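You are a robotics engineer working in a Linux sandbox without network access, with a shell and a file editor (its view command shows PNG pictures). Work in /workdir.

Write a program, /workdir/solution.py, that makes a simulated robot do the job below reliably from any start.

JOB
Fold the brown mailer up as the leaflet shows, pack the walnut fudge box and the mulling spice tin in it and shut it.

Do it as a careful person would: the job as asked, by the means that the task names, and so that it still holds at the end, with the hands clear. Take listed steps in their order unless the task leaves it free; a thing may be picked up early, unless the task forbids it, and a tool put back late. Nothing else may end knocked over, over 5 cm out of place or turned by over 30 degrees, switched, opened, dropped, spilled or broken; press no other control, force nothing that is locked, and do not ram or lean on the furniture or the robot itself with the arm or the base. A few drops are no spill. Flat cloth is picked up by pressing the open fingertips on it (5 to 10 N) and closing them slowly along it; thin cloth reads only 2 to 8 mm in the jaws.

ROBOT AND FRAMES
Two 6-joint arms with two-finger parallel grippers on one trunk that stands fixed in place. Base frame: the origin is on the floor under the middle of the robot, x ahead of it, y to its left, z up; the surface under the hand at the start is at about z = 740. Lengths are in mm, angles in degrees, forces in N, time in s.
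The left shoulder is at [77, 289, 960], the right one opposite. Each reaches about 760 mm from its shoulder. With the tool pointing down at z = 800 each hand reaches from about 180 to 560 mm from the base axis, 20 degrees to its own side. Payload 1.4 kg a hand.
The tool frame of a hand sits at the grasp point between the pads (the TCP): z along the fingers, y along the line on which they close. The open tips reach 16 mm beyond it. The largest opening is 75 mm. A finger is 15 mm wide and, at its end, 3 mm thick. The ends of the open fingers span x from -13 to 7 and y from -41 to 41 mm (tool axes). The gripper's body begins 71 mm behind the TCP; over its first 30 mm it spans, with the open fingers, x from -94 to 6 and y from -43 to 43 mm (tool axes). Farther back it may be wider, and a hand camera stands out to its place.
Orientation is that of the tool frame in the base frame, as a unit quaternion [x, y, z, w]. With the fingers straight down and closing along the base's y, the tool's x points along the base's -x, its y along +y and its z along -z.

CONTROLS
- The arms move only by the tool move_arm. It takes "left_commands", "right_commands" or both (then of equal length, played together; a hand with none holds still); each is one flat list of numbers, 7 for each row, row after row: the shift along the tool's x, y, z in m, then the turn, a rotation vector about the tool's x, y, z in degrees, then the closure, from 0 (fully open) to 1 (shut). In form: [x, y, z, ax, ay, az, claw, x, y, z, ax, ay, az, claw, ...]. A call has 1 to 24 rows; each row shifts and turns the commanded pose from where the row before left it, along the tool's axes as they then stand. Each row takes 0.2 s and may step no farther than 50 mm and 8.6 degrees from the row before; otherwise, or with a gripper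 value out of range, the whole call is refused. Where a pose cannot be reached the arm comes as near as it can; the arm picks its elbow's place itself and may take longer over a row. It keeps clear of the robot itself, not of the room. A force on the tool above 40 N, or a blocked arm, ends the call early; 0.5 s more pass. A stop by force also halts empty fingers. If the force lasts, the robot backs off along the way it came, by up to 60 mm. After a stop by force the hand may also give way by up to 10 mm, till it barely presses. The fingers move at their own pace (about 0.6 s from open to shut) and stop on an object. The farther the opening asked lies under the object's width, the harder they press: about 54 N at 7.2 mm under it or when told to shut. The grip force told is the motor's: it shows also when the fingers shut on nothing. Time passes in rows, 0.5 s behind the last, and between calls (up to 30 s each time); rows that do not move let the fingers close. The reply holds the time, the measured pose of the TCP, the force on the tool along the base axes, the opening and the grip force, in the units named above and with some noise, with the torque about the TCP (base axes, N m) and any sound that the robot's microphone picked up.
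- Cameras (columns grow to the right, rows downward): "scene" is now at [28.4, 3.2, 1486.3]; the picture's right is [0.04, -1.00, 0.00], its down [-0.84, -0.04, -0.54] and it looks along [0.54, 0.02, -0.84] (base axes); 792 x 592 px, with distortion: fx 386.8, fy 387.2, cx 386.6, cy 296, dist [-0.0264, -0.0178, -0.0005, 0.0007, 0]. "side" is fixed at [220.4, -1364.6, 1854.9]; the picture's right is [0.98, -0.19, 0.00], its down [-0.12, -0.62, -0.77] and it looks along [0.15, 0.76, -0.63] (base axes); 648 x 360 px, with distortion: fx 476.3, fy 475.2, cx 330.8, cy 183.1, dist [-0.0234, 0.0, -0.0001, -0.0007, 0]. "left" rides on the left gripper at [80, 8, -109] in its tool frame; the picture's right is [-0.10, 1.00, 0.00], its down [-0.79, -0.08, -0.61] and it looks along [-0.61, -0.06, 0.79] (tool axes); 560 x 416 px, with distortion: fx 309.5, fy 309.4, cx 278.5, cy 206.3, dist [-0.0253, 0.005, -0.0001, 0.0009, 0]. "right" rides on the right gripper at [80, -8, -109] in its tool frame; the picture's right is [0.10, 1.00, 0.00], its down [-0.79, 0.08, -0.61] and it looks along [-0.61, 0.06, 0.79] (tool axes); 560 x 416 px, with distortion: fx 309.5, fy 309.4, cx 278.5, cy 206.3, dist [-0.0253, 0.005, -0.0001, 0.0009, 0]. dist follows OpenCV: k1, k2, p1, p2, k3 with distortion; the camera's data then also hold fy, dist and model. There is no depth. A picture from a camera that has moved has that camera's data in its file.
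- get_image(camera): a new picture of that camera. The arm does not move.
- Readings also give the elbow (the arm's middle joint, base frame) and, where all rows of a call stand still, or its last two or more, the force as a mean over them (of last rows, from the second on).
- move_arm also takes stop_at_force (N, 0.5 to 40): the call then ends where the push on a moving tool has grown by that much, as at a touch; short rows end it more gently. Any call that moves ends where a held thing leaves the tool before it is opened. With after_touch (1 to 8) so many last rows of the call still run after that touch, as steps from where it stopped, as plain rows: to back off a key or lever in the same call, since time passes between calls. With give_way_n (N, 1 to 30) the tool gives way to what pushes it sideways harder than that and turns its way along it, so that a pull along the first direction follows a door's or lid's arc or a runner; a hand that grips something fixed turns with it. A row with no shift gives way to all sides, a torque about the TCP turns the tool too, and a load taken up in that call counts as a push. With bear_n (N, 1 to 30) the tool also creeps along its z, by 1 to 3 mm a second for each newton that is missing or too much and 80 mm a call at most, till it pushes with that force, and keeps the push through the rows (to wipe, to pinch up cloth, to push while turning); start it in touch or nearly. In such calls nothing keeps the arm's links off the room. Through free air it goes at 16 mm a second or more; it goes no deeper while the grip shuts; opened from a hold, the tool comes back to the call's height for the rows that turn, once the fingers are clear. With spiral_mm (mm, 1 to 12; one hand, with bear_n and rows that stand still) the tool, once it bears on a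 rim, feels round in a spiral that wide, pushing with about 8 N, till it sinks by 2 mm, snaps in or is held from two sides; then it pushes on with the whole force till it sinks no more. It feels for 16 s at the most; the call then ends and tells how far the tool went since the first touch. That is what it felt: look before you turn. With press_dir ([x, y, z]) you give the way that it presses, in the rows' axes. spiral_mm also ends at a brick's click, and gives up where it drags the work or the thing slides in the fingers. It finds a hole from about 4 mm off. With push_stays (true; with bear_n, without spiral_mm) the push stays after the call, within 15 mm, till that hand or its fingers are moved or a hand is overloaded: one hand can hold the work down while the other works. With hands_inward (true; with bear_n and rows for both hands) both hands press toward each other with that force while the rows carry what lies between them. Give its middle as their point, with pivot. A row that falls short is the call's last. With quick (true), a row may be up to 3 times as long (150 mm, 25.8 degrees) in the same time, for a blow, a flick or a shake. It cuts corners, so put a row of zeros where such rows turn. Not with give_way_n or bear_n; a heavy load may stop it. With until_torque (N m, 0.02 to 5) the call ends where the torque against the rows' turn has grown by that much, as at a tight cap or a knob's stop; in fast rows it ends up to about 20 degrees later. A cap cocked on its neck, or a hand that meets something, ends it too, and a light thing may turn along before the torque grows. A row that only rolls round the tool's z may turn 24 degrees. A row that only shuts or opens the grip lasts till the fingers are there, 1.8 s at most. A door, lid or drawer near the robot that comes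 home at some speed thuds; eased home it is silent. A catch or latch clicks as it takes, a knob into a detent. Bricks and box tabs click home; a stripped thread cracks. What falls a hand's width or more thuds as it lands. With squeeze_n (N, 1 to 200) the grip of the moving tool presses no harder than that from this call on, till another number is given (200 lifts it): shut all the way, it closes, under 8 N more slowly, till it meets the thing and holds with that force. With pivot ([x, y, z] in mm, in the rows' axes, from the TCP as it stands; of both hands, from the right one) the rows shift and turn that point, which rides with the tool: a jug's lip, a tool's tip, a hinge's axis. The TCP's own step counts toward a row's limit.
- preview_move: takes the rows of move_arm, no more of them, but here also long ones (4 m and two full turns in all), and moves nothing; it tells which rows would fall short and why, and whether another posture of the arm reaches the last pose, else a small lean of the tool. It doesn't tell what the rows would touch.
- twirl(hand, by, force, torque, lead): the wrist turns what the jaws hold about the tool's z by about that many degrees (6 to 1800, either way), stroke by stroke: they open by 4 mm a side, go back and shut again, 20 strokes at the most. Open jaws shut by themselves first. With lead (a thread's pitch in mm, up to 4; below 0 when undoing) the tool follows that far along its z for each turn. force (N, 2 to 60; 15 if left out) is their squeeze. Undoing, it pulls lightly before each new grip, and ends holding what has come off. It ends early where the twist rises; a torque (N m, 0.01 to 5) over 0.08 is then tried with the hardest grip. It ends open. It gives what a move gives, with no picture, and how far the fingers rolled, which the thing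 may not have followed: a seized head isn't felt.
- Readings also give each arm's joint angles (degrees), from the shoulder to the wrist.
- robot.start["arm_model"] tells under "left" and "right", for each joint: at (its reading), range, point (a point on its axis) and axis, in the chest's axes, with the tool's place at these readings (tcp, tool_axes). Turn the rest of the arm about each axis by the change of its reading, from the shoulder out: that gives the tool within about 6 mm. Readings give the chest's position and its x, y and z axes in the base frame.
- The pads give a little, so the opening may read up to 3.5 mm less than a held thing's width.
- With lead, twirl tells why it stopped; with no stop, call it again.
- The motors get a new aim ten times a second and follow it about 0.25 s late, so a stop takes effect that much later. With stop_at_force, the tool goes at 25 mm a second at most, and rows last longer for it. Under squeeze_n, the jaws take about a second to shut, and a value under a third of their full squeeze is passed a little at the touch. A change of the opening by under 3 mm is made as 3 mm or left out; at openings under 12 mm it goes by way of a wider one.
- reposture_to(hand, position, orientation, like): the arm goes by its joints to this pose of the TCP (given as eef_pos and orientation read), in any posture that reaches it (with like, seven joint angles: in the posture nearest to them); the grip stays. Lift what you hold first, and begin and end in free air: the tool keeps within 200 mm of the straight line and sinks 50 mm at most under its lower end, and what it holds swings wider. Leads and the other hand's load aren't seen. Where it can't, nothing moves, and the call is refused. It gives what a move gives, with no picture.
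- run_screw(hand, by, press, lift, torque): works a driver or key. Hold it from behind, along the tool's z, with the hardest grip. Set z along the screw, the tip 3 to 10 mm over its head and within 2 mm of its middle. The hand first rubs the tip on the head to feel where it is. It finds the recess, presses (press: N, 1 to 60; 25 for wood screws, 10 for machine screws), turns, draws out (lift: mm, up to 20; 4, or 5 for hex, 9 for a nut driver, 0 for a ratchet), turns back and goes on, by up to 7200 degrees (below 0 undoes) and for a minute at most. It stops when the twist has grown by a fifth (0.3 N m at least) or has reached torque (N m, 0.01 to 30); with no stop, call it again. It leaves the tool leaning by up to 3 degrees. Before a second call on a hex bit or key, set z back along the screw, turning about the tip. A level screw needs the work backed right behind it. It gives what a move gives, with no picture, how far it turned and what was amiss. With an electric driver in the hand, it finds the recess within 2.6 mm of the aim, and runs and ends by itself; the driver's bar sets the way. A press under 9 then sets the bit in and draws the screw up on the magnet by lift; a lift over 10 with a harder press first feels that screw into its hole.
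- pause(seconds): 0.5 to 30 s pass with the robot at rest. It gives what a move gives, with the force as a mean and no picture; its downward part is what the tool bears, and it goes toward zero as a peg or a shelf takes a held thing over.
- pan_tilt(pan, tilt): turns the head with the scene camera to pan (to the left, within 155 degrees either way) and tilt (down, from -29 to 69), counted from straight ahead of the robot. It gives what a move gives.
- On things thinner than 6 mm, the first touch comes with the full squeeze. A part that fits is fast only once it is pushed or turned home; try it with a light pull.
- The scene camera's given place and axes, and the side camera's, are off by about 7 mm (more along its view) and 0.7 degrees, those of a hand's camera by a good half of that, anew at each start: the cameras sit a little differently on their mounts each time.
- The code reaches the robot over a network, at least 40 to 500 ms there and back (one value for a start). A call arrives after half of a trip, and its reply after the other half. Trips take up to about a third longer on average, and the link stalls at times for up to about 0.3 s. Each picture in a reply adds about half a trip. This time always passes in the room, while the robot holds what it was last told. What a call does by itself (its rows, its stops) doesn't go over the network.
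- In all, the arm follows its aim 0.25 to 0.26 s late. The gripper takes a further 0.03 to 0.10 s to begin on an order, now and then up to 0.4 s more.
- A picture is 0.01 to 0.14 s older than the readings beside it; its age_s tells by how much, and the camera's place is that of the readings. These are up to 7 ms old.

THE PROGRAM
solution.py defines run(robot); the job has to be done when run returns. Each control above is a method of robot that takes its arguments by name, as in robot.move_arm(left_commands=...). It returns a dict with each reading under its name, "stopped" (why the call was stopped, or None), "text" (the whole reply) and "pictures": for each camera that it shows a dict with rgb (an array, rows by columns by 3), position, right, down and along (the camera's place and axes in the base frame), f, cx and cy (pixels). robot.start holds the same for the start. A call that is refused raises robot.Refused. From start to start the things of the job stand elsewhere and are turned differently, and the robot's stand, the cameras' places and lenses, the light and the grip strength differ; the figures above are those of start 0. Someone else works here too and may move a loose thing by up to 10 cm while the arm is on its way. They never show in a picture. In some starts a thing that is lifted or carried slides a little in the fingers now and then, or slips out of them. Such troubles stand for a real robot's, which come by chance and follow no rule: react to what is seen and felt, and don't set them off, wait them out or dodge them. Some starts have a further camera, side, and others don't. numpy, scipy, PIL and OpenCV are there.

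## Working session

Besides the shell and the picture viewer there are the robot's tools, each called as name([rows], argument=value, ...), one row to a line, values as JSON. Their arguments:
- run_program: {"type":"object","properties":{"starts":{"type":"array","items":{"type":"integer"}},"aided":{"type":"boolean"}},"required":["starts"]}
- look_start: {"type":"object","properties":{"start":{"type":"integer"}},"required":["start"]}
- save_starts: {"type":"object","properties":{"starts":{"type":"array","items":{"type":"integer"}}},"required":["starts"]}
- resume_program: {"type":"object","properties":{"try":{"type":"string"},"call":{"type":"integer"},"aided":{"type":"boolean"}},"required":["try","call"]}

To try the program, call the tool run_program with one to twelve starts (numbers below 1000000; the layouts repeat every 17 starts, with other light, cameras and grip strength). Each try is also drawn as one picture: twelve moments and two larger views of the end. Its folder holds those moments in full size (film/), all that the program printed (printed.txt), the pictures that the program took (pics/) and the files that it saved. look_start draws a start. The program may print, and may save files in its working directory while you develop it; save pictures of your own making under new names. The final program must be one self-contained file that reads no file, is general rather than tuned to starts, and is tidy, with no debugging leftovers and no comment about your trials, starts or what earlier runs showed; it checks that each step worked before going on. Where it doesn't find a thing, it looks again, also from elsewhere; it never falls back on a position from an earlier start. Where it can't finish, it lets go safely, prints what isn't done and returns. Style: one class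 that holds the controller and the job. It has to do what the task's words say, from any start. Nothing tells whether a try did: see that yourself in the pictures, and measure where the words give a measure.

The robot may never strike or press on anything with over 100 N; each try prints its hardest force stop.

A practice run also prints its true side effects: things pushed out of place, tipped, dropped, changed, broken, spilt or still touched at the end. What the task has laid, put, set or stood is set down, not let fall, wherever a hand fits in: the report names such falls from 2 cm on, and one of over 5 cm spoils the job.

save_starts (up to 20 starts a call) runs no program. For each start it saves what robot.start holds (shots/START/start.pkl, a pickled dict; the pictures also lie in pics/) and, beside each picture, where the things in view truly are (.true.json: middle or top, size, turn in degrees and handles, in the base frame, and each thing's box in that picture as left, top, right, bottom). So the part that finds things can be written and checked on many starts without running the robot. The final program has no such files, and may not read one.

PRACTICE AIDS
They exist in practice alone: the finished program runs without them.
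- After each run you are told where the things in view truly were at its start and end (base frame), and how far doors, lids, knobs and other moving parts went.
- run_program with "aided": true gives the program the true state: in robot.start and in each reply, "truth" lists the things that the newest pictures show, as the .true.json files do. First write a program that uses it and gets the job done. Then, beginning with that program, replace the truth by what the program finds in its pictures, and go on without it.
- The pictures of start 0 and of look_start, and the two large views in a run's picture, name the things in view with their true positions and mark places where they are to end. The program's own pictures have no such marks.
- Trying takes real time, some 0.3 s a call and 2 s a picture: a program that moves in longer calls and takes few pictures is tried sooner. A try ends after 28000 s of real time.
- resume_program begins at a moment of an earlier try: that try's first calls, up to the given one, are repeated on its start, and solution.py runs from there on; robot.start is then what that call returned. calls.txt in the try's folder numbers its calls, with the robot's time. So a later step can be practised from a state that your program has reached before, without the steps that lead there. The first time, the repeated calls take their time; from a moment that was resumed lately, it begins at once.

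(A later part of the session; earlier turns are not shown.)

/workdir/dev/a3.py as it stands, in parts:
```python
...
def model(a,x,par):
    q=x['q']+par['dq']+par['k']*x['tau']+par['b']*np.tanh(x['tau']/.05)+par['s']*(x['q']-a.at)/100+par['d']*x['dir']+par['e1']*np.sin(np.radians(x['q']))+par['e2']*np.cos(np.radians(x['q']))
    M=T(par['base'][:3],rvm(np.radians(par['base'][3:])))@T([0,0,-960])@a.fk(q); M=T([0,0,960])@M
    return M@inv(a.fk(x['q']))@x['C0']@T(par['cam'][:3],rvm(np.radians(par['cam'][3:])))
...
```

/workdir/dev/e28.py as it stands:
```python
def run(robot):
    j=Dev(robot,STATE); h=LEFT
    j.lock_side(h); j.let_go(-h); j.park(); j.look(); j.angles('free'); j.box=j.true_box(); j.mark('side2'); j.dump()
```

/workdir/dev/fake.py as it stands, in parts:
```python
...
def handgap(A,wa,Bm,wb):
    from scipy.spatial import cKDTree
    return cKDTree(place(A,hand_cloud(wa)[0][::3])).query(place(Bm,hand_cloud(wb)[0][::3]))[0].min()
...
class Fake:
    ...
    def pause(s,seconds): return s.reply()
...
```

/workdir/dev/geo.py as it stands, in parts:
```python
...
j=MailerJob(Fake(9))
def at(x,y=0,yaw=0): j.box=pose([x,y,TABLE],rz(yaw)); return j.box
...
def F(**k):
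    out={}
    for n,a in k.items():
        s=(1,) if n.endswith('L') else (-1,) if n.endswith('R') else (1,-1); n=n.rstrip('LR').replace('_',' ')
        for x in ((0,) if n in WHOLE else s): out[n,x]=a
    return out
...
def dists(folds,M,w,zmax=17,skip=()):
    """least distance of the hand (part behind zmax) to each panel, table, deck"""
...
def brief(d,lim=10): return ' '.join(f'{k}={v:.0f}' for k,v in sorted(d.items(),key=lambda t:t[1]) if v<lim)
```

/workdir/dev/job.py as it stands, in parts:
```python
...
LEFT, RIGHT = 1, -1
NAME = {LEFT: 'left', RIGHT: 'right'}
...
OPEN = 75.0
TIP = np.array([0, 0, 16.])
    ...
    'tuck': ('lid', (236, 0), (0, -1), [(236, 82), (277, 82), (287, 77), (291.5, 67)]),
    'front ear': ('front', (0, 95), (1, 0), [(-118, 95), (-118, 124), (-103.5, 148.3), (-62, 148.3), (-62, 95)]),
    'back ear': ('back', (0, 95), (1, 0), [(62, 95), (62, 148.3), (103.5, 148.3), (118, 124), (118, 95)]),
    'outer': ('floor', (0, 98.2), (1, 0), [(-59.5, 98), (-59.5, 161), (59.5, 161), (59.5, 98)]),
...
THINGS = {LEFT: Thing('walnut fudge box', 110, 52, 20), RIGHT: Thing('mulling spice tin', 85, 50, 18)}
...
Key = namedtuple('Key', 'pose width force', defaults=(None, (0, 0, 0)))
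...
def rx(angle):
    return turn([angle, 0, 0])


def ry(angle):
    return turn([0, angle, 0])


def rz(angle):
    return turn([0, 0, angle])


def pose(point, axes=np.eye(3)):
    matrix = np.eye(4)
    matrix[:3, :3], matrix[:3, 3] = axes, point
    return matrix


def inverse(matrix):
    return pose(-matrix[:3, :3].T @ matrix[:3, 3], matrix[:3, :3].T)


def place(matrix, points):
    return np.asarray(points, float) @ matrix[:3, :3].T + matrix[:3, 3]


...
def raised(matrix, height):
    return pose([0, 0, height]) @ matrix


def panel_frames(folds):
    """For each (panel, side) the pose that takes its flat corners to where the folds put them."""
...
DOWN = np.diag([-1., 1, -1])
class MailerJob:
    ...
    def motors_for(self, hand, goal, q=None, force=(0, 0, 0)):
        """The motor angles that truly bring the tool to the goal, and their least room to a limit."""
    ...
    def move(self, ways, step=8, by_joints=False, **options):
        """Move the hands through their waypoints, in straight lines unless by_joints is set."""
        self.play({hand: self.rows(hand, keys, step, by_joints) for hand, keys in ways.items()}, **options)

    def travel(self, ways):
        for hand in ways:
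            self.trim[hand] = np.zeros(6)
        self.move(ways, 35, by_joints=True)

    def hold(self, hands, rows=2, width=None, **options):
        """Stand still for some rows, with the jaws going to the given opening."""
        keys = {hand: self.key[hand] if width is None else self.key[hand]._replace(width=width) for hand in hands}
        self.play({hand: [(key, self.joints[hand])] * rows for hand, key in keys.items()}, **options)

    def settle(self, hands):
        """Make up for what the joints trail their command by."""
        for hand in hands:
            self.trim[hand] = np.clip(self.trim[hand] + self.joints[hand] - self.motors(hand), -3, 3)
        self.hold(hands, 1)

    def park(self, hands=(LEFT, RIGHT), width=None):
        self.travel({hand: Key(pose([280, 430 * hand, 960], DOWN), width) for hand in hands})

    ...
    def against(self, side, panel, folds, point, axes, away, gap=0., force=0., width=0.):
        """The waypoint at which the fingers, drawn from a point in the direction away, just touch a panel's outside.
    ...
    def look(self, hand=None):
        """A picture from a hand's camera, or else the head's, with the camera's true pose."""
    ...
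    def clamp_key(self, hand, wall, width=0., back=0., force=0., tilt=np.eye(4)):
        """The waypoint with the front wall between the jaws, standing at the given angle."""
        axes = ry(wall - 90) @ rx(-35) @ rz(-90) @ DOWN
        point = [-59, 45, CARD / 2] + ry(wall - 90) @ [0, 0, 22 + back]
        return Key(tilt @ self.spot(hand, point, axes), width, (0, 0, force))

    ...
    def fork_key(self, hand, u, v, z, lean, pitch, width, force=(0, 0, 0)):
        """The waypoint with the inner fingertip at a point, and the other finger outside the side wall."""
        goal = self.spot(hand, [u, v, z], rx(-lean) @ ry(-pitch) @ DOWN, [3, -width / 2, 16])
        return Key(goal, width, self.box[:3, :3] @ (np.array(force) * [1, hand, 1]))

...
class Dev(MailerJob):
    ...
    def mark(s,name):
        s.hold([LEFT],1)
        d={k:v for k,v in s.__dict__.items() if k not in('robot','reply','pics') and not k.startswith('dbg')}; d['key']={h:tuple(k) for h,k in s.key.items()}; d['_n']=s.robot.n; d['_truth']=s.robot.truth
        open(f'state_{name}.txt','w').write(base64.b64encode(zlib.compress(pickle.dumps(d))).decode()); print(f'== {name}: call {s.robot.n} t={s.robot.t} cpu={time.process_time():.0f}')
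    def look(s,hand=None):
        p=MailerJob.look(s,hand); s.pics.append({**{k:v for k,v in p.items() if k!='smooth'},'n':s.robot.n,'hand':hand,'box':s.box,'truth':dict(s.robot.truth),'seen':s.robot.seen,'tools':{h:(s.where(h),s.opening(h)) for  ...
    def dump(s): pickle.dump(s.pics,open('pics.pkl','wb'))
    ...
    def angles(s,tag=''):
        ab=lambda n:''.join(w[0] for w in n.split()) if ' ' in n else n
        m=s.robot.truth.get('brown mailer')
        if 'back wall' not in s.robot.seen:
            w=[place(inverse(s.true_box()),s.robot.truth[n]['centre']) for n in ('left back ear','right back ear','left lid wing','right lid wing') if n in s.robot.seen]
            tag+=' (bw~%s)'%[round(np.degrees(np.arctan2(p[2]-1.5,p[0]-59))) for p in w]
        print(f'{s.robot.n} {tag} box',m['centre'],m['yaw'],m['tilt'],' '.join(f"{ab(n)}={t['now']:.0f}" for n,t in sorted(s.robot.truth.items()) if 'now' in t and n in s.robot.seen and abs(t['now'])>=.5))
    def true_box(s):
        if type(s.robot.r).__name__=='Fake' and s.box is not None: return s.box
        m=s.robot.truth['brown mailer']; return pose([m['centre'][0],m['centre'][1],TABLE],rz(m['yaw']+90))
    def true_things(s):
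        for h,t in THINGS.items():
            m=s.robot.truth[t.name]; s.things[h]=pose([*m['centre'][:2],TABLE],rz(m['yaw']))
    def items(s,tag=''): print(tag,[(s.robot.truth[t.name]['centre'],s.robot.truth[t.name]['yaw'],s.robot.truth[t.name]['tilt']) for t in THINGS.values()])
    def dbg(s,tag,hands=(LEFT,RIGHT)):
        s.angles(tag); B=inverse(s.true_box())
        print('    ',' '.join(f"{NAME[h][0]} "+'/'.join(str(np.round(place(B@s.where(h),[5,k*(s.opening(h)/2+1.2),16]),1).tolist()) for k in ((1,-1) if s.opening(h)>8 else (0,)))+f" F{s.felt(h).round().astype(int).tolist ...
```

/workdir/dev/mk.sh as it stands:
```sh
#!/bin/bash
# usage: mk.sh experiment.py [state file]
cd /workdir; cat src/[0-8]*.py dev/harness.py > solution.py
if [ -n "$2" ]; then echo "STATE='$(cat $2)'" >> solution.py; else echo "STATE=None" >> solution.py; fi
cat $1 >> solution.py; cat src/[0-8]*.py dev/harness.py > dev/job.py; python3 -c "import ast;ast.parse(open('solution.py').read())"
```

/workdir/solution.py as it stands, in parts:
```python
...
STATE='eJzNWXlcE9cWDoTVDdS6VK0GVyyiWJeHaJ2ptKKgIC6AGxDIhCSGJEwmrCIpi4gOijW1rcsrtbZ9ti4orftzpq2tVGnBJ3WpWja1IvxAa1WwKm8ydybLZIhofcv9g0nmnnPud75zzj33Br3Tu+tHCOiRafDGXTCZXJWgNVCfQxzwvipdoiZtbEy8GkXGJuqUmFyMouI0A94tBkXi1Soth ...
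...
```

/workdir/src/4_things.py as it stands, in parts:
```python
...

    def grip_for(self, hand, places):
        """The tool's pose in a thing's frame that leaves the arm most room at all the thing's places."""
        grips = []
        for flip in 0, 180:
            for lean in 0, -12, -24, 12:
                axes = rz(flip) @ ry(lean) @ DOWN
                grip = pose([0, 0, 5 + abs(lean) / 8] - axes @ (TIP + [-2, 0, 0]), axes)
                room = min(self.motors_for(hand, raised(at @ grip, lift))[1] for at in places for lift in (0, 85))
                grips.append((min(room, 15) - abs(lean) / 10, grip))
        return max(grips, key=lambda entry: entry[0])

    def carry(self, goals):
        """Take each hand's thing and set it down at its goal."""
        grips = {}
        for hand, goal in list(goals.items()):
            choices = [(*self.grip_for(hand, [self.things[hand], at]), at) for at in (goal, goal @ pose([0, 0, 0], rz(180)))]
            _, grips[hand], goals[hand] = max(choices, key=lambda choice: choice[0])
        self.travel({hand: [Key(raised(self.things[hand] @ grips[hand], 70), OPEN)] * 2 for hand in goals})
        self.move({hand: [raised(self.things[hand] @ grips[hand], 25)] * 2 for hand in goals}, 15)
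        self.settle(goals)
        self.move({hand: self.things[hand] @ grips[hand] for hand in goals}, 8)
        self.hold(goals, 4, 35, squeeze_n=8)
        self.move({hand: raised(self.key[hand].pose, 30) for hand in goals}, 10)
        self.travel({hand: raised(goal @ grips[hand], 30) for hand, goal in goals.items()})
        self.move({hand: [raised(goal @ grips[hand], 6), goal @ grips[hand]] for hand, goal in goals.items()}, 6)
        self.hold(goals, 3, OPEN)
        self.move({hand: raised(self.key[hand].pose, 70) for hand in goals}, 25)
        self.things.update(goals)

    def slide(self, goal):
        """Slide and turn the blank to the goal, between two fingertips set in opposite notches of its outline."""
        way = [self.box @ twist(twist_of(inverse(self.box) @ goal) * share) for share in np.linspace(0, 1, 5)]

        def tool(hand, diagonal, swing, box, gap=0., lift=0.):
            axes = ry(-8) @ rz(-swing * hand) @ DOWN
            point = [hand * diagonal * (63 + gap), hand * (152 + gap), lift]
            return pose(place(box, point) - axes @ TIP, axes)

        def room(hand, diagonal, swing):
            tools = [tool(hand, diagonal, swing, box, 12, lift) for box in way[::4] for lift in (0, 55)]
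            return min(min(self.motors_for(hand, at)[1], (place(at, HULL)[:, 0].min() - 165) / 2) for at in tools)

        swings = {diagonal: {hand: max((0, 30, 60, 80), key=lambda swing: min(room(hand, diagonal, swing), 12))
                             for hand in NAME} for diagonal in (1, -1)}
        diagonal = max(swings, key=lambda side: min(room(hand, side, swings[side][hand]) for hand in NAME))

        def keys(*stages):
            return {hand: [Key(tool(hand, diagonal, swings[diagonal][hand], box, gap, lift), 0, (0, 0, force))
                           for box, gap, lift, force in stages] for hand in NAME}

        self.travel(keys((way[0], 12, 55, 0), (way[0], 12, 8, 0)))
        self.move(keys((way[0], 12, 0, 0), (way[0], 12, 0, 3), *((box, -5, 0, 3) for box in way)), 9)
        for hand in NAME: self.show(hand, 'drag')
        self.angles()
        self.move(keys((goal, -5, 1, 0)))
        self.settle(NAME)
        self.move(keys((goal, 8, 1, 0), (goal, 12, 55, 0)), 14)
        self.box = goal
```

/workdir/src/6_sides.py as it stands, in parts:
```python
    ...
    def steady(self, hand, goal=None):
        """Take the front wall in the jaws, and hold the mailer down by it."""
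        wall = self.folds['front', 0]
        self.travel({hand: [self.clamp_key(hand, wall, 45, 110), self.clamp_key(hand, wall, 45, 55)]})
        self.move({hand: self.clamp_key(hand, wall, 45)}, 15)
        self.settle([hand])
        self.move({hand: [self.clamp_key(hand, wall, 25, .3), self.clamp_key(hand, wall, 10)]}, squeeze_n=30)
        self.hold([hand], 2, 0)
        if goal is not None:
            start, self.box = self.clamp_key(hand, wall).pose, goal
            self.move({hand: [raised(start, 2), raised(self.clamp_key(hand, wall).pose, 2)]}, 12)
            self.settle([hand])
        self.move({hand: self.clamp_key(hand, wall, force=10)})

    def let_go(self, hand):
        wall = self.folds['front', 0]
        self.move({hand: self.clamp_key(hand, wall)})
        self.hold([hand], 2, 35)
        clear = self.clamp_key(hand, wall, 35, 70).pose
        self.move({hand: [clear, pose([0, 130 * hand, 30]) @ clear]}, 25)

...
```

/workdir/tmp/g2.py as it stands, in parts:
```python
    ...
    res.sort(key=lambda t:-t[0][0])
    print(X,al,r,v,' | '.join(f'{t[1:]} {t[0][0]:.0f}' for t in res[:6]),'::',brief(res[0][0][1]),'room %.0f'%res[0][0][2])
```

```bash
cd /workdir && cut -c1-190 runs/054_start4/printed.txt | head -90
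```

```text
97 up box [347.0, 1.0, 742.0] -90.0 0 bw=25 lbe=6 rbe=7
     l [112.7,116.8,31.6]/[61.6,117.2,6.1] F[3,-1,13] w55 g15 r [60.8,-119.5,4.7]/[112.5,-119.2,29.8] F[4,1,10] w55 g6
98 top box [345.0, 1.0, 742.0] -90.0 0 bw=47 lbe=5 rbe=5
     l [97.6,118.7,49.5]/[60.2,118.7,6.6] F[-1,1,10] w54 g17 r [59.0,-120.5,3.6]/[97.1,-120.1,46.2] F[2,0,10] w55 g16
99 regrip box [346.0, 1.0, 742.0] -91.0 0 bw=47 lbe=6 llw=-1 lid=-2 rbe=5
     l [100.0,117.1,4.9]/[50.6,116.3,4.6] F[2,1,13] w47 g1 r [60.2,-119.5,3.8]/[98.3,-119.0,46.3] F[1,0,11] w55 g16
100 regrip box [348.0, 1.0, 742.0] -89.0 0 bw=45 lbe=11 llw=-1 lid=-2 rbe=9 rlw=-1
     l [100.8,114.7,4.8]/[56.6,114.9,4.6] F[1,0,13] w42 g3 r [50.0,-119.3,3.2]/[98.6,-120.6,2.9] F[0,-4,18] w46 g5
  [101] stopped in row 11 (left hand): the held thing left the tool; the commanded pose is now the measured one
102 over box [346.0, 1.0, 742.0] -89.0 0 bw=131 lbe=-3 llw=-23 rbe=0 rlw=-22 rwt=1
     l [62.2,114.8,15.5]/[54.1,114.9,5.6] F[1,-2,10] w10 g0 r [51.8,-118.6,2.3]/[60.0,-118.7,12.1] F[1,-4,14] w10 g1
104 loose box [347.0, 1.0, 742.0] -89.0 0 bw=70 llw=-15 low=-1 lwt=1 lid=2 rbe=2 rlw=-11 rwt=1
     l [106.6,114.7,50.6]/[54.4,115.5,7.3] F[1,0,-1] w66 g0 r [50.1,-118.3,4.7]/[103.0,-119.3,47.7] F[1,0,0] w66 g0
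107 parked (bw~[70, 69, 68]) box [346.0, 2.0, 741.0] -89.0 0 llw=-10 lwt=1 rlw=-10 rwt=1
== w1: call 108 t=239.0 cpu=1
112 up box [345.0, 2.0, 741.0] -89.0 0 bw=70 fw=31 lwt=1 rbe=2 rwt=1
     l [-55.2,85.6,3.3]/[-115.8,85.0,32.8] F[2,2,28] w65 g6 r [-114.1,-84.0,32.9]/[-52.2,-84.8,2.9] F[-1,-2,28] w66 g8
113 top box [345.0, 2.0, 742.0] -89.0 0 bw=66 fw=44 lwt=1 rbe=2 rwt=1
     l [-60.2,84.9,4.1]/[-105.9,84.5,45.1] F[-1,0,20] w59 g15 r [-105.3,-83.5,44.8]/[-60.0,-84.1,4.3] F[3,-1,19] w58 g14
114 regrip box [345.0, 2.0, 742.0] -89.0 0 bw=66 fw=44 lfe=9 lwt=1 rbe=2 rwt=1
     l [-55.1,114.6,5.4]/[-100.9,115.6,5.5] F[-2,1,14] w43 g1 r [-105.5,-83.4,44.7]/[-60.4,-84.2,4.3] F[2,-3,20] w58 g13
115 regrip box [344.0, 2.0, 742.0] -89.0 0 bw=66 fw=45 lfe=7 lwt=1 rbe=2 rfe=9 rwt=1
     l [-54.6,114.7,5.6]/[-98.8,115.9,5.4] F[0,-3,10] w42 g3 r [-98.5,-118.1,3.3]/[-49.1,-117.9,3.4] F[-3,-7,23] w47 g4
116 over box [344.0, 2.0, 742.0] -89.0 0 bw=66 fw=132 lfe=-6 lwt=1 rbe=2 rfe=-2 rwt=1
     l [-59.8,116.0,7.3] F[-2,-2,14] w7 g0 r [-60.9,-113.7,11.3]/[-53.5,-113.7,3.5] F[-1,1,15] w8 g0
117 loose box [344.0, 2.0, 742.0] -89.0 0 bw=66 fw=132 lfe=-6 lwt=1 rbe=2 rfe=-1 rwt=1
     l [-59.9,116.0,7.4] F[-2,-2,14] w7 g0 r [-104.6,-116.8,49.5]/[-52.4,-116.8,5.4] F[0,-1,-1] w66 g0
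120 press box [344.0, 2.0, 741.0] -89.0 0 bw=66 fw=141 lfe=-14 lwt=1 lid=1 rbe=2 rfe=-7 rwt=1
     l [-56.3,116.1,3.7]/[-63.4,115.9,11.7] F[2,-4,13] w8 g4 r [-26.0,-42.9,27.5] F[-5,0,29] w0 g0
121 dwelt box [344.0, 2.0, 742.0] -89.0 0 bw=66 fw=142 lfe=-14 lwt=1 lid=1 rbe=2 rfe=-12 rwt=1
     l [-56.3,116.1,3.7]/[-63.4,115.9,11.7] F[2,-4,13] w8 g4 r [-26.0,-42.9,27.5] F[-5,0,29] w0 g0
  [122] stopped in row 4 (left hand): the held thing left the tool; the commanded pose is now the measured one
124 off box [347.0, 2.0, 742.0] -90.0 0 bw=66 fw=129 lfe=-6 lwt=1 lid=0 rbe=2 rfe=-2 rlw=-10 row=0
     l [-59.4,117.0,7.3] F[-2,-3,12] w7 g0 r [-62.5,-40.2,118.8] F[0,0,-1] w0 g0
125 loose box [348.0, 6.0, 741.0] -91.0 0 bw=66 fw=83 lfe=-1 lwt=1 lid=0 rbe=2 rfe=-2 rlw=-10
     l [-55.8,114.8,6.2]/[-109.5,114.0,47.4] F[0,0,0] w65 g0 r [-62.6,-45.1,118.9] F[0,0,0] w0 g0
128 parked (bw~[65, 68, 65, 65]) box [337.0, 38.0, 741.0] -96.0 0 lfe=-2 llw=-10 lwt=1 rbe=2 rfe=-2 rlw=-10 rwt=0
== w-1: call 129 t=299.4 cpu=2
137 steady box [400.0, 1.0, 741.0] -90.0 0 bw=66 fw=86 lfe=-1 rbe=2 rfe=-2 rlw=-10 rwt=0
     r [-59.4,-48.4,20.3] F[-2,-3,12] w2 g31
139 ear box [400.0, 1.0, 741.0] -90.0 0 bw=62 fw=86 lbe=155 lfe=-1 llw=-10 lwt=1 rfe=-2 rwt=0
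     l [42.1,59.0,21.5] F[-2,2,4] w0 g0
141 loose box [400.0, 1.0, 741.0] -90.0 0 bw=62 fw=86 lbe=87 lfe=-1 llw=-10 lwt=1 rbe=2 rfe=-2 rwt=0
     l [36.5,174.0,67.2] F[0,-1,-1] w0 g0
143 ear box [400.0, 1.0, 741.0] -90.0 0 bw=62 fw=86 lbe=87 lfe=156 lwt=1 rbe=2 rfe=-1 rwt=0
     l [-44.4,63.6,18.6] F[3,0,-2] w0 g0
145 loose box [400.0, 1.0, 741.0] -90.0 0 bw=62 fw=86 lbe=87 lfe=88 lwt=1 rbe=2 rfe=-1 rwt=0
     l [-37.1,173.2,63.2] F[0,0,-2] w0 g0
150 free box [401.0, 3.0, 741.0] -90.0 0 bw=62 fw=85 lbe=87 lfe=88 rbe=2 rfe=-1 rlw=-10 rwt=0
156 steady box [401.0, 3.0, 742.0] -90.0 0 bw=62 fw=86 lbe=87 lfe=88 lwt=1 rbe=2 rfe=-1 rwt=0
     l [-59.3,47.2,20.6] F[0,0,10] w2 g32
158 ear box [401.0, 3.0, 741.0] -90.0 0 bw=59 fw=86 lbe=87 lfe=88 lwt=1 rbe=160 rfe=-1 rlw=-10 rwt=0
     r [48.6,-59.6,24.9] F[0,-1,-1] w0 g0
160 loose box [401.0, 3.0, 742.0] -90.0 0 bw=59 fw=86 lbe=87 lfe=88 lwt=1 rbe=91 rfe=-1 rlw=-10 rwt=0
     r [41.9,-173.9,69.9] F[-2,1,0] w0 g0
162 ear box [402.0, 3.0, 742.0] -89.0 0 bw=59 fw=86 lbe=87 lfe=88 lwt=1 rbe=91 rfe=154 rwt=0
     r [-41.5,-60.7,20.1] F[1,0,-1] w0 g0
164 loose box [402.0, 3.0, 742.0] -89.0 0 bw=59 fw=86 lbe=87 lfe=88 lwt=1 rbe=91 rfe=87 rwt=0
     r [-37.2,-172.9,64.4] F[1,-1,-1] w0 g0
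169 free box [402.0, 3.0, 741.0] -89.0 0 bw=59 fw=85 lbe=87 lfe=88 llw=-10 lwt=1 rbe=91 rfe=87
== ears: call 170 t=405.4 cpu=3
179 tilt box [401.0, 6.0, 755.0] -88.0 7 bw=59 fw=82 lbe=87 lfe=88 low=3 lwt=1 rbe=90 rfe=87 rwt=0
     l [-59.0,50.6,35.5] F[-1,0,-1] w2 g31 r [-17.1,-241.7,9.8] F[0,1,1] w0 g0
181 under box [401.0, 8.0, 742.0] -88.0 0 bw=59 fw=87 lbe=87 lfe=88 low=1 lwt=1 rbe=90 rfe=87 riw=4 row=8 rwt=4
     l [-59.0,46.5,20.0] F[0,0,14] w2 g31 r [-16.6,-215.3,5.5] F[1,-2,-1] w0 g0
182 side box [401.0, 8.0, 742.0] -88.0 0 bw=59 fw=87 lbe=87 lfe=88 low=1 lwt=1 rbe=90 rfe=89 riw=4 rlw=-10 row=83 rwt=5
     r [-16.7,-109.0,83.8] F[1,-1,2] w0 g0
183 bent box [402.0, 8.0, 741.0] -88.0 0 bw=59 fw=87 lbe=87 lfe=88 low=1 lwt=1 rbe=95 rfe=90 riw=66 rlw=-10 row=90 rwt=32
     r [4.4,-55.5,65.9]/[4.9,-101.4,35.4] F[-1,-2,5] w53 g3
190 clamped box [402.0, 6.0, 741.0] -88.0 0 bw=62 fw=85 lbe=90 lfe=88 llw=-10 lwt=1 rbe=96 rfe=90 riw=65 row=90 rwt=38
     l [39.0,92.7,34.3] F[2,-1,0] w2 g31
191 propped box [403.0, 6.0, 741.0] -89.0 0 bw=92 lbe=91 lfe=88 llw=-10 lwt=1 rbe=91 rfe=89 riw=64 rlw=-10 row=89 rwt=41
     l [27.5,91.6,19.3] F[-6,1,22] w2 g31
192 eased box [403.0, 6.0, 741.0] -89.0 0 bw=86 lbe=91 lfe=88 llw=-10 lwt=1 rbe=91 rfe=89 riw=64 rlw=-10 row=89 rwt=42
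     l [27.9,91.9,22.1] F[-2,2,4] w2 g30
== propped: call 193 t=457.8 cpu=4
194 low box [404.0, 6.0, 741.0] -89.0 0 bw=86 lbe=91 lfe=88 llw=-10 lwt=1 rbe=89 rfe=89 riw=105 rlw=-10 row=89 rwt=52
     r [19.8,-70.6,17.3]/[20.0,-104.9,16.0] F[0,2,2] w32 g1
195 fork box [404.0, 6.0, 741.0] -89.0 0 bw=86 lbe=91 lfe=88 llw=-10 lwt=1 rbe=90 rfe=90 riw=115 rlw=-10 row=90 rwt=52
     r [20.9,-80.2,18.0]/[21.0,-103.8,16.6] F[0,2,0] w21 g0
196 risen box [405.0, 4.0, 742.0] -88.0 0 bw=86 lbe=90 lfe=88 llw=-10 lwt=1 rbe=90 rfe=90 riw=122 rlw=-10 row=90 rwt=51
     r [18.8,-86.0,19.8]/[18.6,-103.0,19.5] F[0,0,0] w15 g0
197 shut box [404.0, 2.0, 742.0] -88.0 0 bw=86 lbe=90 lfe=88 llw=-10 lwt=1 rbe=90 rfe=90 riw=123 rlw=-10 row=90 rwt=57
     r [19.1,-90.8,19.1]/[19.0,-101.5,19.2] F[2,0,0] w8 g55
199 pressed box [405.0, 2.0, 741.0] -88.0 0 bw=86 lbe=90 lfe=88 llw=-10 lwt=1 rbe=90 rfe=90 riw=114 rlw=-10 row=90 rwt=66
     r [20.4,-91.6,16.2]/[20.2,-103.0,16.4] F[-9,-2,25] w9 g11
200 pressed box [405.0, 2.0, 741.0] -88.0 0 bw=86 lbe=90 lfe=88 llw=-10 lwt=1 rbe=90 rfe=90 riw=108 rlw=-10 row=90 rwt=72
     r [20.9,-91.4,14.2]/[20.7,-103.0,14.4] F[-8,0,28] w9 g11
  [201] heard: click, click
202 off box [406.0, 1.0, 742.0] -87.0 0 bw=87 lbe=89 lfe=88 llw=-10 lwt=1 rbe=90 rfe=90 riw=99 rlw=-10 row=90 rwt=80
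```

```bash
cd /workdir
cat > dev/t11.py <<'E'
from geo import *
np.set_printoptions(precision=0,suppress=True)
print(j.model[1]['range'].T)
for bx in (400,360):
  at(bx,0)
  for flip in (0,180):
    for al in (-40,-25,-10,0,15,30,45):
      out=[];q=None
      for lam,tau in ((0,0),(0,50),(0,100),(50,0),(50,50),(55,85),(58,110),(70,102)):
        Fr=panel_frames(F(back=90,lid=lam,tuck=tau))['tuck',0]
        # tool in flat frame: z along -v turned by al toward -u, y normal to card
        z=np.array([-np.sin(np.radians(al)),-np.cos(np.radians(al)),0]); y=np.array([0,0,1.])*(1 if flip else -1); x=np.cross(y,z)
        R=np.c_[x,y,z]; M=j.box@Fr@pose(np.array([262,60,1.5])-R@TIP,R)
        best=(-99,None)
        for q0 in ([20,30,90,50,90,0.],[20,30,90,0,30,-90.],[20,30,90,0,150,90.],[20,30,90,0,30,90.],[20,30,90,0,150,-90.]):
            qq,r=j.motors_for(1,M,np.array(q0,float))
            if r>best[0]: best=(r,qq)
        out.append('%3.0f%s'%(best[0],'' if best[1] is None else '(%4.0f,%4.0f,%4.0f)'%tuple(best[1][3:])))
      print(bx,flip,'%3d'%al,' '.join('%-19s'%o for o in out))
E
cd dev && python3 t11.py
```

```text
[[-148.  -88.    2.  -88.    2. -118.]
 [ 173.  118.  175.   88.  178.  118.]]
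400 0 -40 -99                 -99                 -99                 -99                 -99                  11(  60,  33, 107)   8(  23,  39, 110)   7(  11,  40, 111)
400 0 -25 -99                 -99                 -99                 -99                 -10(  98,  15,  96)   5(  39,  20, 113)   3(   3,  25, 115)   3(  -8,  25, 115)
400 0 -10 -99                 -99                 -10(  78,   2, 128) -99                 -99                 -99                 -99                 -99                
400 0   0   6( -64,   8,   0)   7( -76,   9, -50)  -3( -91,  10,-100) -99                 -99                 -99                 -99                 -99                
400 0  15  16(  17,  18, -54)  25( -43,  27, -70) -99                  14( -68,  31, -67) -99                 -99                 -99                 -99                
400 0  30  31(  40,  33, -62)  35( -32,  47, -72) -99                  13( -51,  54, -68) -99                 -99                 -99                 -99                
400 0  45  34(  54,  48, -63)  36( -22,  69, -70) -99                  16( -36,  79, -65) -99                 -99                 -99                 -99                
400 180 -40 -99                 -99                 -99                 -99                 -99                  21(  67,  31, -62)  38(  28,  40, -56)  40(  16,  42, -55)
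400 180 -25 -99                 -99                 -99                 -99                 -99                  17(  46,  19, -54)  24(   9,  26, -52)  26(  -3,  28, -52)
400 180 -10 -99                  -9(  53,  -7,  29)  -3(  91,   2, -45)  -9(  51,  -7,  12)  -0(  -8,   2,  18)   7( -14,   9, -16)  12( -33,  14, -31)  13( -44,  15, -32)
400 180   0 -99                 -12( -76,   8, 130)   6( -73,   8,  80) -99                  -8( -96,  10,  80) -10( -98,  10,  40) -12(-100,  11,  12) -99                
400 180  15   1(  11,  17, 117)  14( -43,  22, 104)  -3( -91,  23,  87)  11( -68,  24, 107) -99                 -99                 -99                 -99                
400 180  30  11(  34,  31, 107)  17( -34,  38, 101) -99                  15( -58,  41, 103) -99                 -99                 -99                 -99                
400 180  45  12(  48,  46, 106)  17( -27,  57, 101) -99                  13( -47,  61, 105) -99                 -99                 -99                 -99                
360 0 -40 -99                 -99                 -99                 -99                 -99                   9(  52,  33, 109)   5(  15,  39, 113)   4(   3,  40, 114)
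360 0 -25 -99                 -99                 -99                 -99                  -2(  90,  14,  98)   1(  29,  19, 117)  -1(  -7,  25, 119)  -1( -20,  26, 119)
360 0 -10 -99                 -99                 -99                 -99                 -12( -78,   3,-130) -99                 -99                 -99                
360 0   0   7( -69,   9,   0)   6( -82,  11, -50) -11( -99,  11,-100) -99                 -99                 -99                 -99                 -99                
360 0  15  17(  10,  19, -51)  26( -48,  28, -69) -99                   5( -75,  35, -65) -99                 -99                 -99                 -99                
360 0  30  31(  34,  33, -60)  26( -34,  50, -70) -99                   5( -52,  60, -65) -99                 -99                 -99                 -99                
360 0  45  40(  48,  49, -61)  29( -22,  73, -68) -99                  10( -34,  85, -61) -99                 -99                 -99                 -99                
360 180 -40 -99                 -99                 -99                 -99                 -99                  28(  57,  30, -58)  39(  21,  41, -53)  41(  10,  43, -51)
360 180 -25 -99                 -99                 -99                 -99                 -99                  17(  35,  19, -49)  25(   0,  27, -48)  27( -12,  29, -47)
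360 180 -10 -99                  -9(  54,  -7,  22)  -0(  55,   2, -22) -10(  54,  -8,   3)   1( -47,   3,  43)   8( -29,  10,  -9)  13( -45,  15, -26)  14( -56,  16, -27)
360 180   0 -99                 -99                   7( -80,   9,  80) -99                 -99                 -99                 -99                 -99                
360 180  15  -1(   3,  17, 119)  13( -49,  22, 105) -10( -98,  24,  86)  10( -78,  25, 108) -99                 -99                 -99                 -99                
360 180  30   9(  28,  31, 109)  16( -39,  39, 102) -99                  11( -65,  43, 105) -99                 -99                 -99                 -99                
360 180  45  11(  42,  46, 107)  15( -30,  58, 103) -99                   7( -50,  65, 107) -99                 -99                 -99                 -99                
```

```bash
cd /workdir && cat > src/7_lid.py <<'E'

    # ---------------------------------------------------------------- packing and shutting

    def top_key(self, hand, u, lift=0., down=0., forward=0.):
        """The waypoint with one fingertip on a side wall's top, and the other just outside that wall."""
        return self.fork_key(hand, u, 94.5, 66 + lift, 36, 8, 9, (-forward, 0, down))

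    def press_tops(self, hands, u, force):
        self.travel({hand: [self.top_key(hand, u, 70), self.top_key(hand, u, 12)] for hand in hands})
        self.settle(hands)
        self.move({hand: [self.top_key(hand, u, 1), self.top_key(hand, u, -.5, force)] for hand in hands}, 4)
        self.dbg('tops', hands)

    def leave_tops(self, hands, u):
        self.move({hand: self.top_key(hand, u, 4) for hand in hands}, 5)
        self.move({hand: pose([0, 70 * hand, 0]) @ self.top_key(hand, u, 50).pose for hand in hands}, 25)

    def pack(self, hand, height):
        """Set the hand's thing down in the middle of the mailer, on whatever is that high there."""
        goals = [self.box @ pose([-1, 0, height], rz(angle)) for angle in (90, -90)]
        _, grip, goal = max(((*self.grip_for(hand, [self.things[hand], at]), at) for at in goals), key=lambda entry: entry[0])
        self.pick({hand: grip})

        def key(back, aside, lift, width=None):
            return Key(self.box @ pose([-back, aside * hand, lift]) @ inverse(self.box) @ goal @ grip, width)

        self.travel({hand: [raised(self.key[hand].pose, 60), key(25, 170, 95 - height), key(15, 0, 85 - height)]})
        self.move({hand: [key(3, 0, 35), key(0, 0, 10)]}, 12)
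        self.settle([hand])
        self.move({hand: key(0, 0, -.5)}, 4)
        self.dbg('set', [hand])
        self.hold([hand], 3, THINGS[hand].width + 9)
        self.move({hand: [key(0, 0, 20), key(10, 0, 80 - height), key(25, 150, 110 - height)]}, 18)
        self.things[hand] = goal

    def wing_key(self, hand, angle, gap=0., push=0.):
        """The waypoint with the shut fingers against a wing's outside, near its end."""
        folds = dict(back=90, wing=angle)
        frame = panel_frames({('back', 0): 90, ('wing', LEFT): angle})['wing', LEFT]
        swing = np.interp(angle, [0, 160], [-5, 45])
        axes = rz(swing) @ rx(-58) @ rz(np.interp(angle, [0, 160], [25, -5])) @ DOWN
        return self.against(hand, 'wing', folds, place(frame, [172, 130, 0]), axes, -frame[:3, 2], gap,
                            push * (1 + angle / 75))

    def fold_wing(self, hand):
        """Sweep a wing round almost to the lid, so that it stays square to it."""
        start = self.wing_key(hand, -10, 10)
        outside = start._replace(pose=self.box @ pose([0, 45 * hand, 25]) @ inverse(self.box) @ start.pose)
        self.travel({hand: [outside._replace(pose=pose([-60, 80 * hand, 20]) @ outside.pose), outside]})
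        self.move({hand: [start] + [self.wing_key(hand, angle, push=1.7) for angle in range(10, 161, 10)]}, 11)
        self.dbg('wing', [hand])
        self.robot.pause(seconds=5)
        self.dbg('dwelt', [hand])
        loose = [self.wing_key(hand, angle, (160 - angle) / 10) for angle in range(145, 69, -15)]
        self.move({hand: loose + [self.box @ pose([0, 60 * hand, 20]) @ inverse(self.box) @ loose[-1].pose]}, 15)
        self.dbg('loose', [hand])

    def tuck_key(self, hand, lid, tuck, gap=0., push=0., radius=35):
        """The waypoint with the shut fingers against the tuck flap's outside."""
        folds = dict(back=90, lid=lid, tuck=tuck)
        frame = panel_frames({(name, 0): angle for name, angle in folds.items()})['tuck', 0]
        axes = ry(-np.interp(lid + tuck, [0, 60, 150], [-8, 0, 22])) @ rx(-25) @ rz(-90) @ DOWN
        return self.against(hand, 'tuck', folds, place(frame, [236 + radius, -35, 0]), axes, -frame[:3, 2], gap, push)

    def tuck_in(self, hand):
        """Swing the lid down, fold the tuck flap over the front wall, and draw it up and over into the mailer."""
        def key(lid, tuck, gap=0.):
            return self.tuck_key(hand, lid, tuck, gap, 3.2 + tuck / 23 if tuck else .8 + lid / 95)

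        self.press_tops([-hand], -10, 16)
        start = self.tuck_key(hand, 0, 0, 10)
        self.travel({hand: [start._replace(pose=pose([-40, 150 * hand, 30]) @ start.pose), raised(start.pose, 32)]})
        self.move({hand: [start] + [key(lid, 0) for lid in range(10, 51, 10)]}, 14)
        self.dbg('lid50')
        self.move({hand: [key(lid, 0) for lid in (60, 70, 80, 88)]}, 14)
        self.dbg('lid88')
        self.move({hand: [key(88, 28), key(86, 51), key(83, 67)]}, 6)
        self.dbg('over')
        self.move({hand: [key(80, 76), key(75, 85), key(65, 95), key(55, 102)],
                   -hand: self.top_key(-hand, -10, -.5, 18, 4)}, 6)
        self.dbg('up')
        self.move({hand: key(55, 109)}, 3)
        self.settle([hand])
        self.dbg('in')
        self.move({hand: [key(62, 109), key(69, 104)]}, 4)
        self.dbg('down')
        self.move({hand: [self.tuck_key(hand, 69, 92, 2), self.tuck_key(hand, 69, 90, 15)], -hand: self.top_key(-hand, -10, -.5, 14)}, 4)
        self.dbg('loose')

    def press_lid(self, hand):
        def key(lid, gap=0., force=0.):
            frame = panel_frames({('back', 0): 90, ('lid', 0): lid})['lid', 0]
            touch = self.against(hand, 'lid', dict(back=90, lid=lid), place(frame, [218, 10, 0]),
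                                 rx(-25) @ rz(-90) @ DOWN, -frame[:3, 2], gap)
            return touch._replace(force=(0, 0, force))

        self.move({hand: [raised(self.key[hand].pose, 65), key(60, 12)]}, 20)
        self.move({hand: [key(68), key(76, 0, 3), key(84, 0, 5), key(90, -1, 12)]}, 6)
        self.dbg('shut')
        self.leave_tops([-hand], -10)
        self.robot.pause(seconds=8)
        self.dbg('dwelt', [hand])
        self.move({hand: [key(90, 2), key(90, 12)]}, 4)
        self.move({hand: key(90, 70)}, 20)
E
python3 - <<'E'
s=open('/workdir/src/4_things.py').read()
a=s.index("    def grip_for"); b=s.index("    def slide")
s=s[:a]+'''    def grip_for(self, hand, places):
        """The tool's pose in a thing's frame that leaves the arm most room at all the thing's places."""
        grips = []
        for flip in 0, 180:
            for lean in 0, -12, -24:
                axes = rz(flip) @ ry(lean) @ DOWN
                grip = pose([0, 0, 6 + abs(lean) / 8] - axes @ (TIP + [-2, 0, 0]), axes)
                room = min(self.motors_for(hand, raised(at @ grip, lift))[1] for at in places for lift in (0, 85))
                grips.append((min(room, 15) - abs(lean) / 10, grip))
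        return max(grips, key=lambda entry: entry[0])

    def pick(self, grips):
        """Take each hand's thing off the table."""
        self.travel({hand: [Key(raised(self.things[hand] @ grip, 70), OPEN)] * 2 for hand, grip in grips.items()})
        self.move({hand: [raised(self.things[hand] @ grip, 25)] * 2 for hand, grip in grips.items()}, 15)
        self.settle(grips)
        self.move({hand: self.things[hand] @ grip for hand, grip in grips.items()}, 8)
        self.hold(grips, 4, 35, squeeze_n=8)
        self.move({hand: raised(self.key[hand].pose, 30) for hand in grips}, 10)

    def carry(self, goals):
        """Take each hand's thing and set it down at its goal."""
        grips = {}
        for hand, goal in list(goals.items()):
            choices = [(*self.grip_for(hand, [self.things[hand], at]), at) for at in (goal, goal @ pose([0, 0, 0], rz(180)))]
            _, grips[hand], goals[hand] = max(choices, key=lambda choice: choice[0])
        self.pick(grips)
        self.travel({hand: raised(goal @ grips[hand], 30) for hand, goal in goals.items()})
        self.move({hand: [raised(goal @ grips[hand], 6), goal @ grips[hand]] for hand, goal in goals.items()}, 6)
        self.hold(goals, 3, OPEN)
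        self.move({hand: raised(self.key[hand].pose, 70) for hand in goals}, 25)
        self.things.update(goals)

'''+s[b:]
open('/workdir/src/4_things.py','w').write(s)
E
dev/mk.sh dev/e28.py; cat > dev/t12.py <<'E'
from geo import *
np.set_printoptions(precision=0,suppress=True)
at(398,0); base=dict(back=90,front=89,outer=90,top=90,inner=90,front_ear=90,back_ear=90)
def rep(tag,h,k,folds,other=None,skip=('front ear','back ear','floor','inner')):
    q,r=j.motors_for(h,k.pose); t=place(inverse(j.box)@k.pose,TIP)
    print(tag,'tip',t,'room %.0f'%r,q,brief(dists(F(**{**base,**folds}),k.pose,k.width,zmax=8,skip=skip),8),'' if other is None else 'gap %.0f'%handgap(k.pose,k.width,other.pose,other.width))
H=j.clamp_key; j.folds={('front',0):89}
for a in (-10,20,50,90,120,140,160): rep('wing %d'%a,1,j.wing_key(1,a),dict(wingL=a),j.clamp_key(-1,89))
T=j.top_key(-1,-10)
for lid in (0,30,60,88): rep('top %d'%lid,-1,T,dict(wing=90,lid=lid))
for l,t in ((0,0),(20,0),(50,0),(88,0),(88,28),(83,67),(75,85),(55,102),(55,109),(69,104)): rep('tuck %d %d'%(l,t),1,j.tuck_key(1,l,t),dict(wing=90,lid=l,tuck=t),T)
E
cd dev && python3 t12.py
```

```text
wing -10 tip [ 76. 128. 115.] room 28 [ 1. 58. 69. 60. 32. 18.] wingL=-2 gap 165
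wing 20 tip [ 51. 130. 115.] room 30 [ 1. 46. 90. 41. 32. 25.] wingL=2 gap 157
wing 50 tip [ 30. 119. 115.] room 32 [  2.  35. 111.  15.  34.  39.] wingL=4 gap 138
wing 90 tip [ 16.  92. 115.] room 41 [  8.  25. 130. -15.  43.  57.] wingL=7 gap 106
wing 120 tip [ 20.  68. 115.] room 39 [ 14.  23. 136. -28.  54.  66.] wingL=7 gap 88
wing 140 tip [ 29.  56. 115.] room 38 [ 18.  23. 137. -33.  62.  69.] wingL=5 gap 82
wing 160 tip [ 41.  48. 115.] room 38 [ 21.  23. 137. -36.  69.  72.] wingL=3 gap 74
top 0 tip [ -7. -98.  64.] room 56 [ 15.  30. 116.  15.  58.  23.] topR=8 
top 30 tip [ -7. -98.  64.] room 56 [ 15.  30. 116.  15.  58.  23.] topR=8 
top 60 tip [ -7. -98.  64.] room 56 [ 15.  30. 116.  15.  58.  23.] topR=8 
top 88 tip [ -7. -98.  64.] room 56 [ 15.  30. 116.  15.  58.  23.] topR=8 
tuck 0 0 tip [ 65. -35. 214.] room -99 [ 35.  63.  14.  91.  65. -51.] tuck=0 gap 86
tuck 20 0 tip [ 13. -35. 206.] room 11 [ 39.  47.  43.  77.  67. -47.] tuck=2 gap 82
tuck 50 0 tip [-52. -35. 164.] room 38 [ 46.  28.  83.  50.  71. -41.] tuck=6 gap 71
tuck 88 0 tip [-90. -35.  74.] room 64 [ 53.  25. 111.  19.  80. -36.] tuck=8 gap 45
tuck 88 28 tip [-88. -35.  57.] room 58 [ 55.  25. 117.   9.  86. -37.]  gap 50
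tuck 83 67 tip [-76. -35.  50.] room 53 [ 57.  26. 122.  -1.  93. -39.] tuck=6 gap 52
tuck 75 85 tip [-68. -35.  63.] room 55 [ 56.  25. 120.   2.  92. -40.] tuck=5 gap 50
tuck 55 102 tip [-52. -35. 100.] room 60 [ 54.  21. 115.  11.  91. -41.] tuck=5 gap 51
tuck 55 109 tip [-49. -35.  98.] room 61 [ 53.  22. 114.  11.  91. -42.] tuck=4 gap 48
tuck 69 104 tip [-56. -35.  71.] room 57 [ 54.  25. 118.   5.  91. -41.] tuck=3 gap 45
```

```bash
cd /workdir && python3 - <<'E'
s=open('/workdir/src/7_lid.py').read()
s=s.replace("""        axes = ry(-np.interp(lid + tuck, [0, 60, 150], [-8, 0, 22])) @ rx(-25) @ rz(-90) @ DOWN
""","""        swing, lean = (np.interp(lid + tuck, [0, 60, 150], angles) for angles in ([-3, 0, 22], [50, 30, 25]))
        axes = ry(-swing) @ rx(-lean) @ rz(-90) @ DOWN
""").replace("[0, 160], [-5, 45]","[0, 160], [-12, 45]")
open('/workdir/src/7_lid.py','w').write(s)
E
cat > dev/e30.py <<'E'
def run(robot):
    j=Dev(robot,STATE)
    try: job(j)
    except Stuck as e: print('STUCK',e); j.dbg('stuck')
    j.dump()
def job(j):
    j.look(); j.box=j.true_box(); j.true_things(); j.folds['front',0]=89
    j.press_tops(NAME,0,16); j.leave_tops(NAME,0); j.park(); j.look(); j.angles('seated'); j.box=j.true_box()
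    j.pack(LEFT,3); j.park([LEFT]); j.look(); j.items('fudge'); j.box=j.true_box(); j.pack(RIGHT,23); j.park(); j.look(); j.items('both'); j.angles(); j.box=j.true_box(); j.mark('packed')
    for h in NAME:
        j.steady(-h); j.fold_wing(h); j.park([h]); j.let_go(-h); j.look(); j.angles('free'); j.box=j.true_box()
    j.park(); j.mark('wings')
    j.tuck_in(LEFT); j.mark('tucked'); j.press_lid(LEFT); j.park(); j.look(); j.angles('end'); j.robot.pause(seconds=10); j.look(); j.angles('end')
E
sed -i 's/self.clamp_key(hand, wall, 45/self.clamp_key(hand, wall, 34/g' src/6_sides.py; sed -i 's/self.clamp_key(hand, wall, 25, .3)/self.clamp_key(hand, wall, 20, .3)/' src/6_sides.py
dev/mk.sh dev/e30.py runs/054_start4/state_side2.txt; (cd dev && python3 t12.py | grep -E "wing -|tuck (0|20|50) "); timeout 300 python3 dev/fake.py 4 2>&1 | tail -3 | cut -c1-200
```

```text
wing -10 tip [ 74. 128. 115.] room 11 [ 2. 66. 52. 77. 33.  7.] wingL=-1 gap 165
tuck 0 0 tip [ 70. -35. 214.] room 39 [ 28.  40.  63.  49.  46. -49.] tuck=0 gap 87
tuck 20 0 tip [ 13. -35. 206.] room 43 [ 34.  29.  79.  45.  54. -46.] tuck=1 gap 83
tuck 50 0 tip [-52. -35. 164.] room 49 [ 43.  23.  94.  39.  66. -41.] tuck=5 gap 73
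STUCK the left hand cannot reach [422. 263. 908.] [-13.  57.  62.  96.  42. -17.]
284 stuck box [395.0, -1.0, 741.0] -90.0 0 bw=91 fw=89 lbe=90 lfe=90 liw=92 llw=-10 low=90 lwt=87 rbe=90 rfe=90 riw=99 rlw=-10 row=90 rwt=80
     l [-120.4,462.5,204.0]/[-120.4,399.1,204.1] F[0,0,0] w61 g5 r [-65.8,-60.0,12.9] F[0,0,0] w0 g5
```

```bash
cd /workdir && python3 - <<'E'
s=open('/workdir/src/7_lid.py').read()
s=s.replace("[0, 160], [-12, 45]","[0, 160], [0, 45]").replace("rx(-58) @ rz(np.interp(angle, [0, 160], [25, -5])) @ DOWN","rx(-60) @ rz(-5) @ DOWN")
s=s.replace("pose([0, 45 * hand, 25]) @ inverse(self.box) @ start.pose)\n        self.travel({hand: [outside._replace(pose=pose([-60, 80 * hand, 20]) @ outside.pose), outside]})","pose([0, 40 * hand, 10]) @ inverse(self.box) @ start.pose)\n        self.travel({hand: [outside._replace(pose=pose([-70, 40 * hand, 0]) @ outside.pose), outside]})")
open('/workdir/src/7_lid.py','w').write(s)
E
dev/mk.sh dev/e30.py runs/054_start4/state_side2.txt; (cd dev && python3 t12.py | grep -E "wing "); timeout 300 python3 dev/fake.py 4 2>&1 | tail -3 | cut -c1-200
```

```text
wing -10 tip [ 76. 128. 114.] room 28 [ 2. 51. 77. 48. 30. -1.] wingL=-1 gap 166
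wing 20 tip [ 51. 130. 114.] room 29 [ 1. 41. 96. 30. 31.  9.] wingL=1 gap 157
wing 50 tip [ 30. 120. 114.] room 32 [  3.  32. 116.   6.  34.  26.] wingL=4 gap 138
wing 90 tip [ 16.  92. 114.] room 42 [  8.  24. 132. -21.  44.  48.] wingL=7 gap 106
wing 120 tip [ 20.  68. 114.] room 37 [ 14.  23. 138. -33.  54.  61.] wingL=7 gap 88
wing 140 tip [ 29.  56. 114.] room 36 [ 18.  23. 139. -37.  62.  67.] wingL=5 gap 82
wing 160 tip [ 41.  48. 114.] room 37 [ 20.  24. 138. -40.  69.  72.] wingL=3 gap 73
     l [-65.1,25.2,56.6] F[0,0,0] w0 g5
332 end box [395.0, -1.0, 741.0] -90.0 0 bw=91 fw=89 lbe=90 lfe=90 liw=92 llw=-10 low=90 lwt=87 rbe=90 rfe=90 riw=99 rlw=-10 row=90 rwt=80
334 end box [395.0, -1.0, 741.0] -90.0 0 bw=91 fw=89 lbe=90 lfe=90 liw=92 llw=-10 low=90 lwt=87 rbe=90 rfe=90 riw=99 rlw=-10 row=90 rwt=80
```

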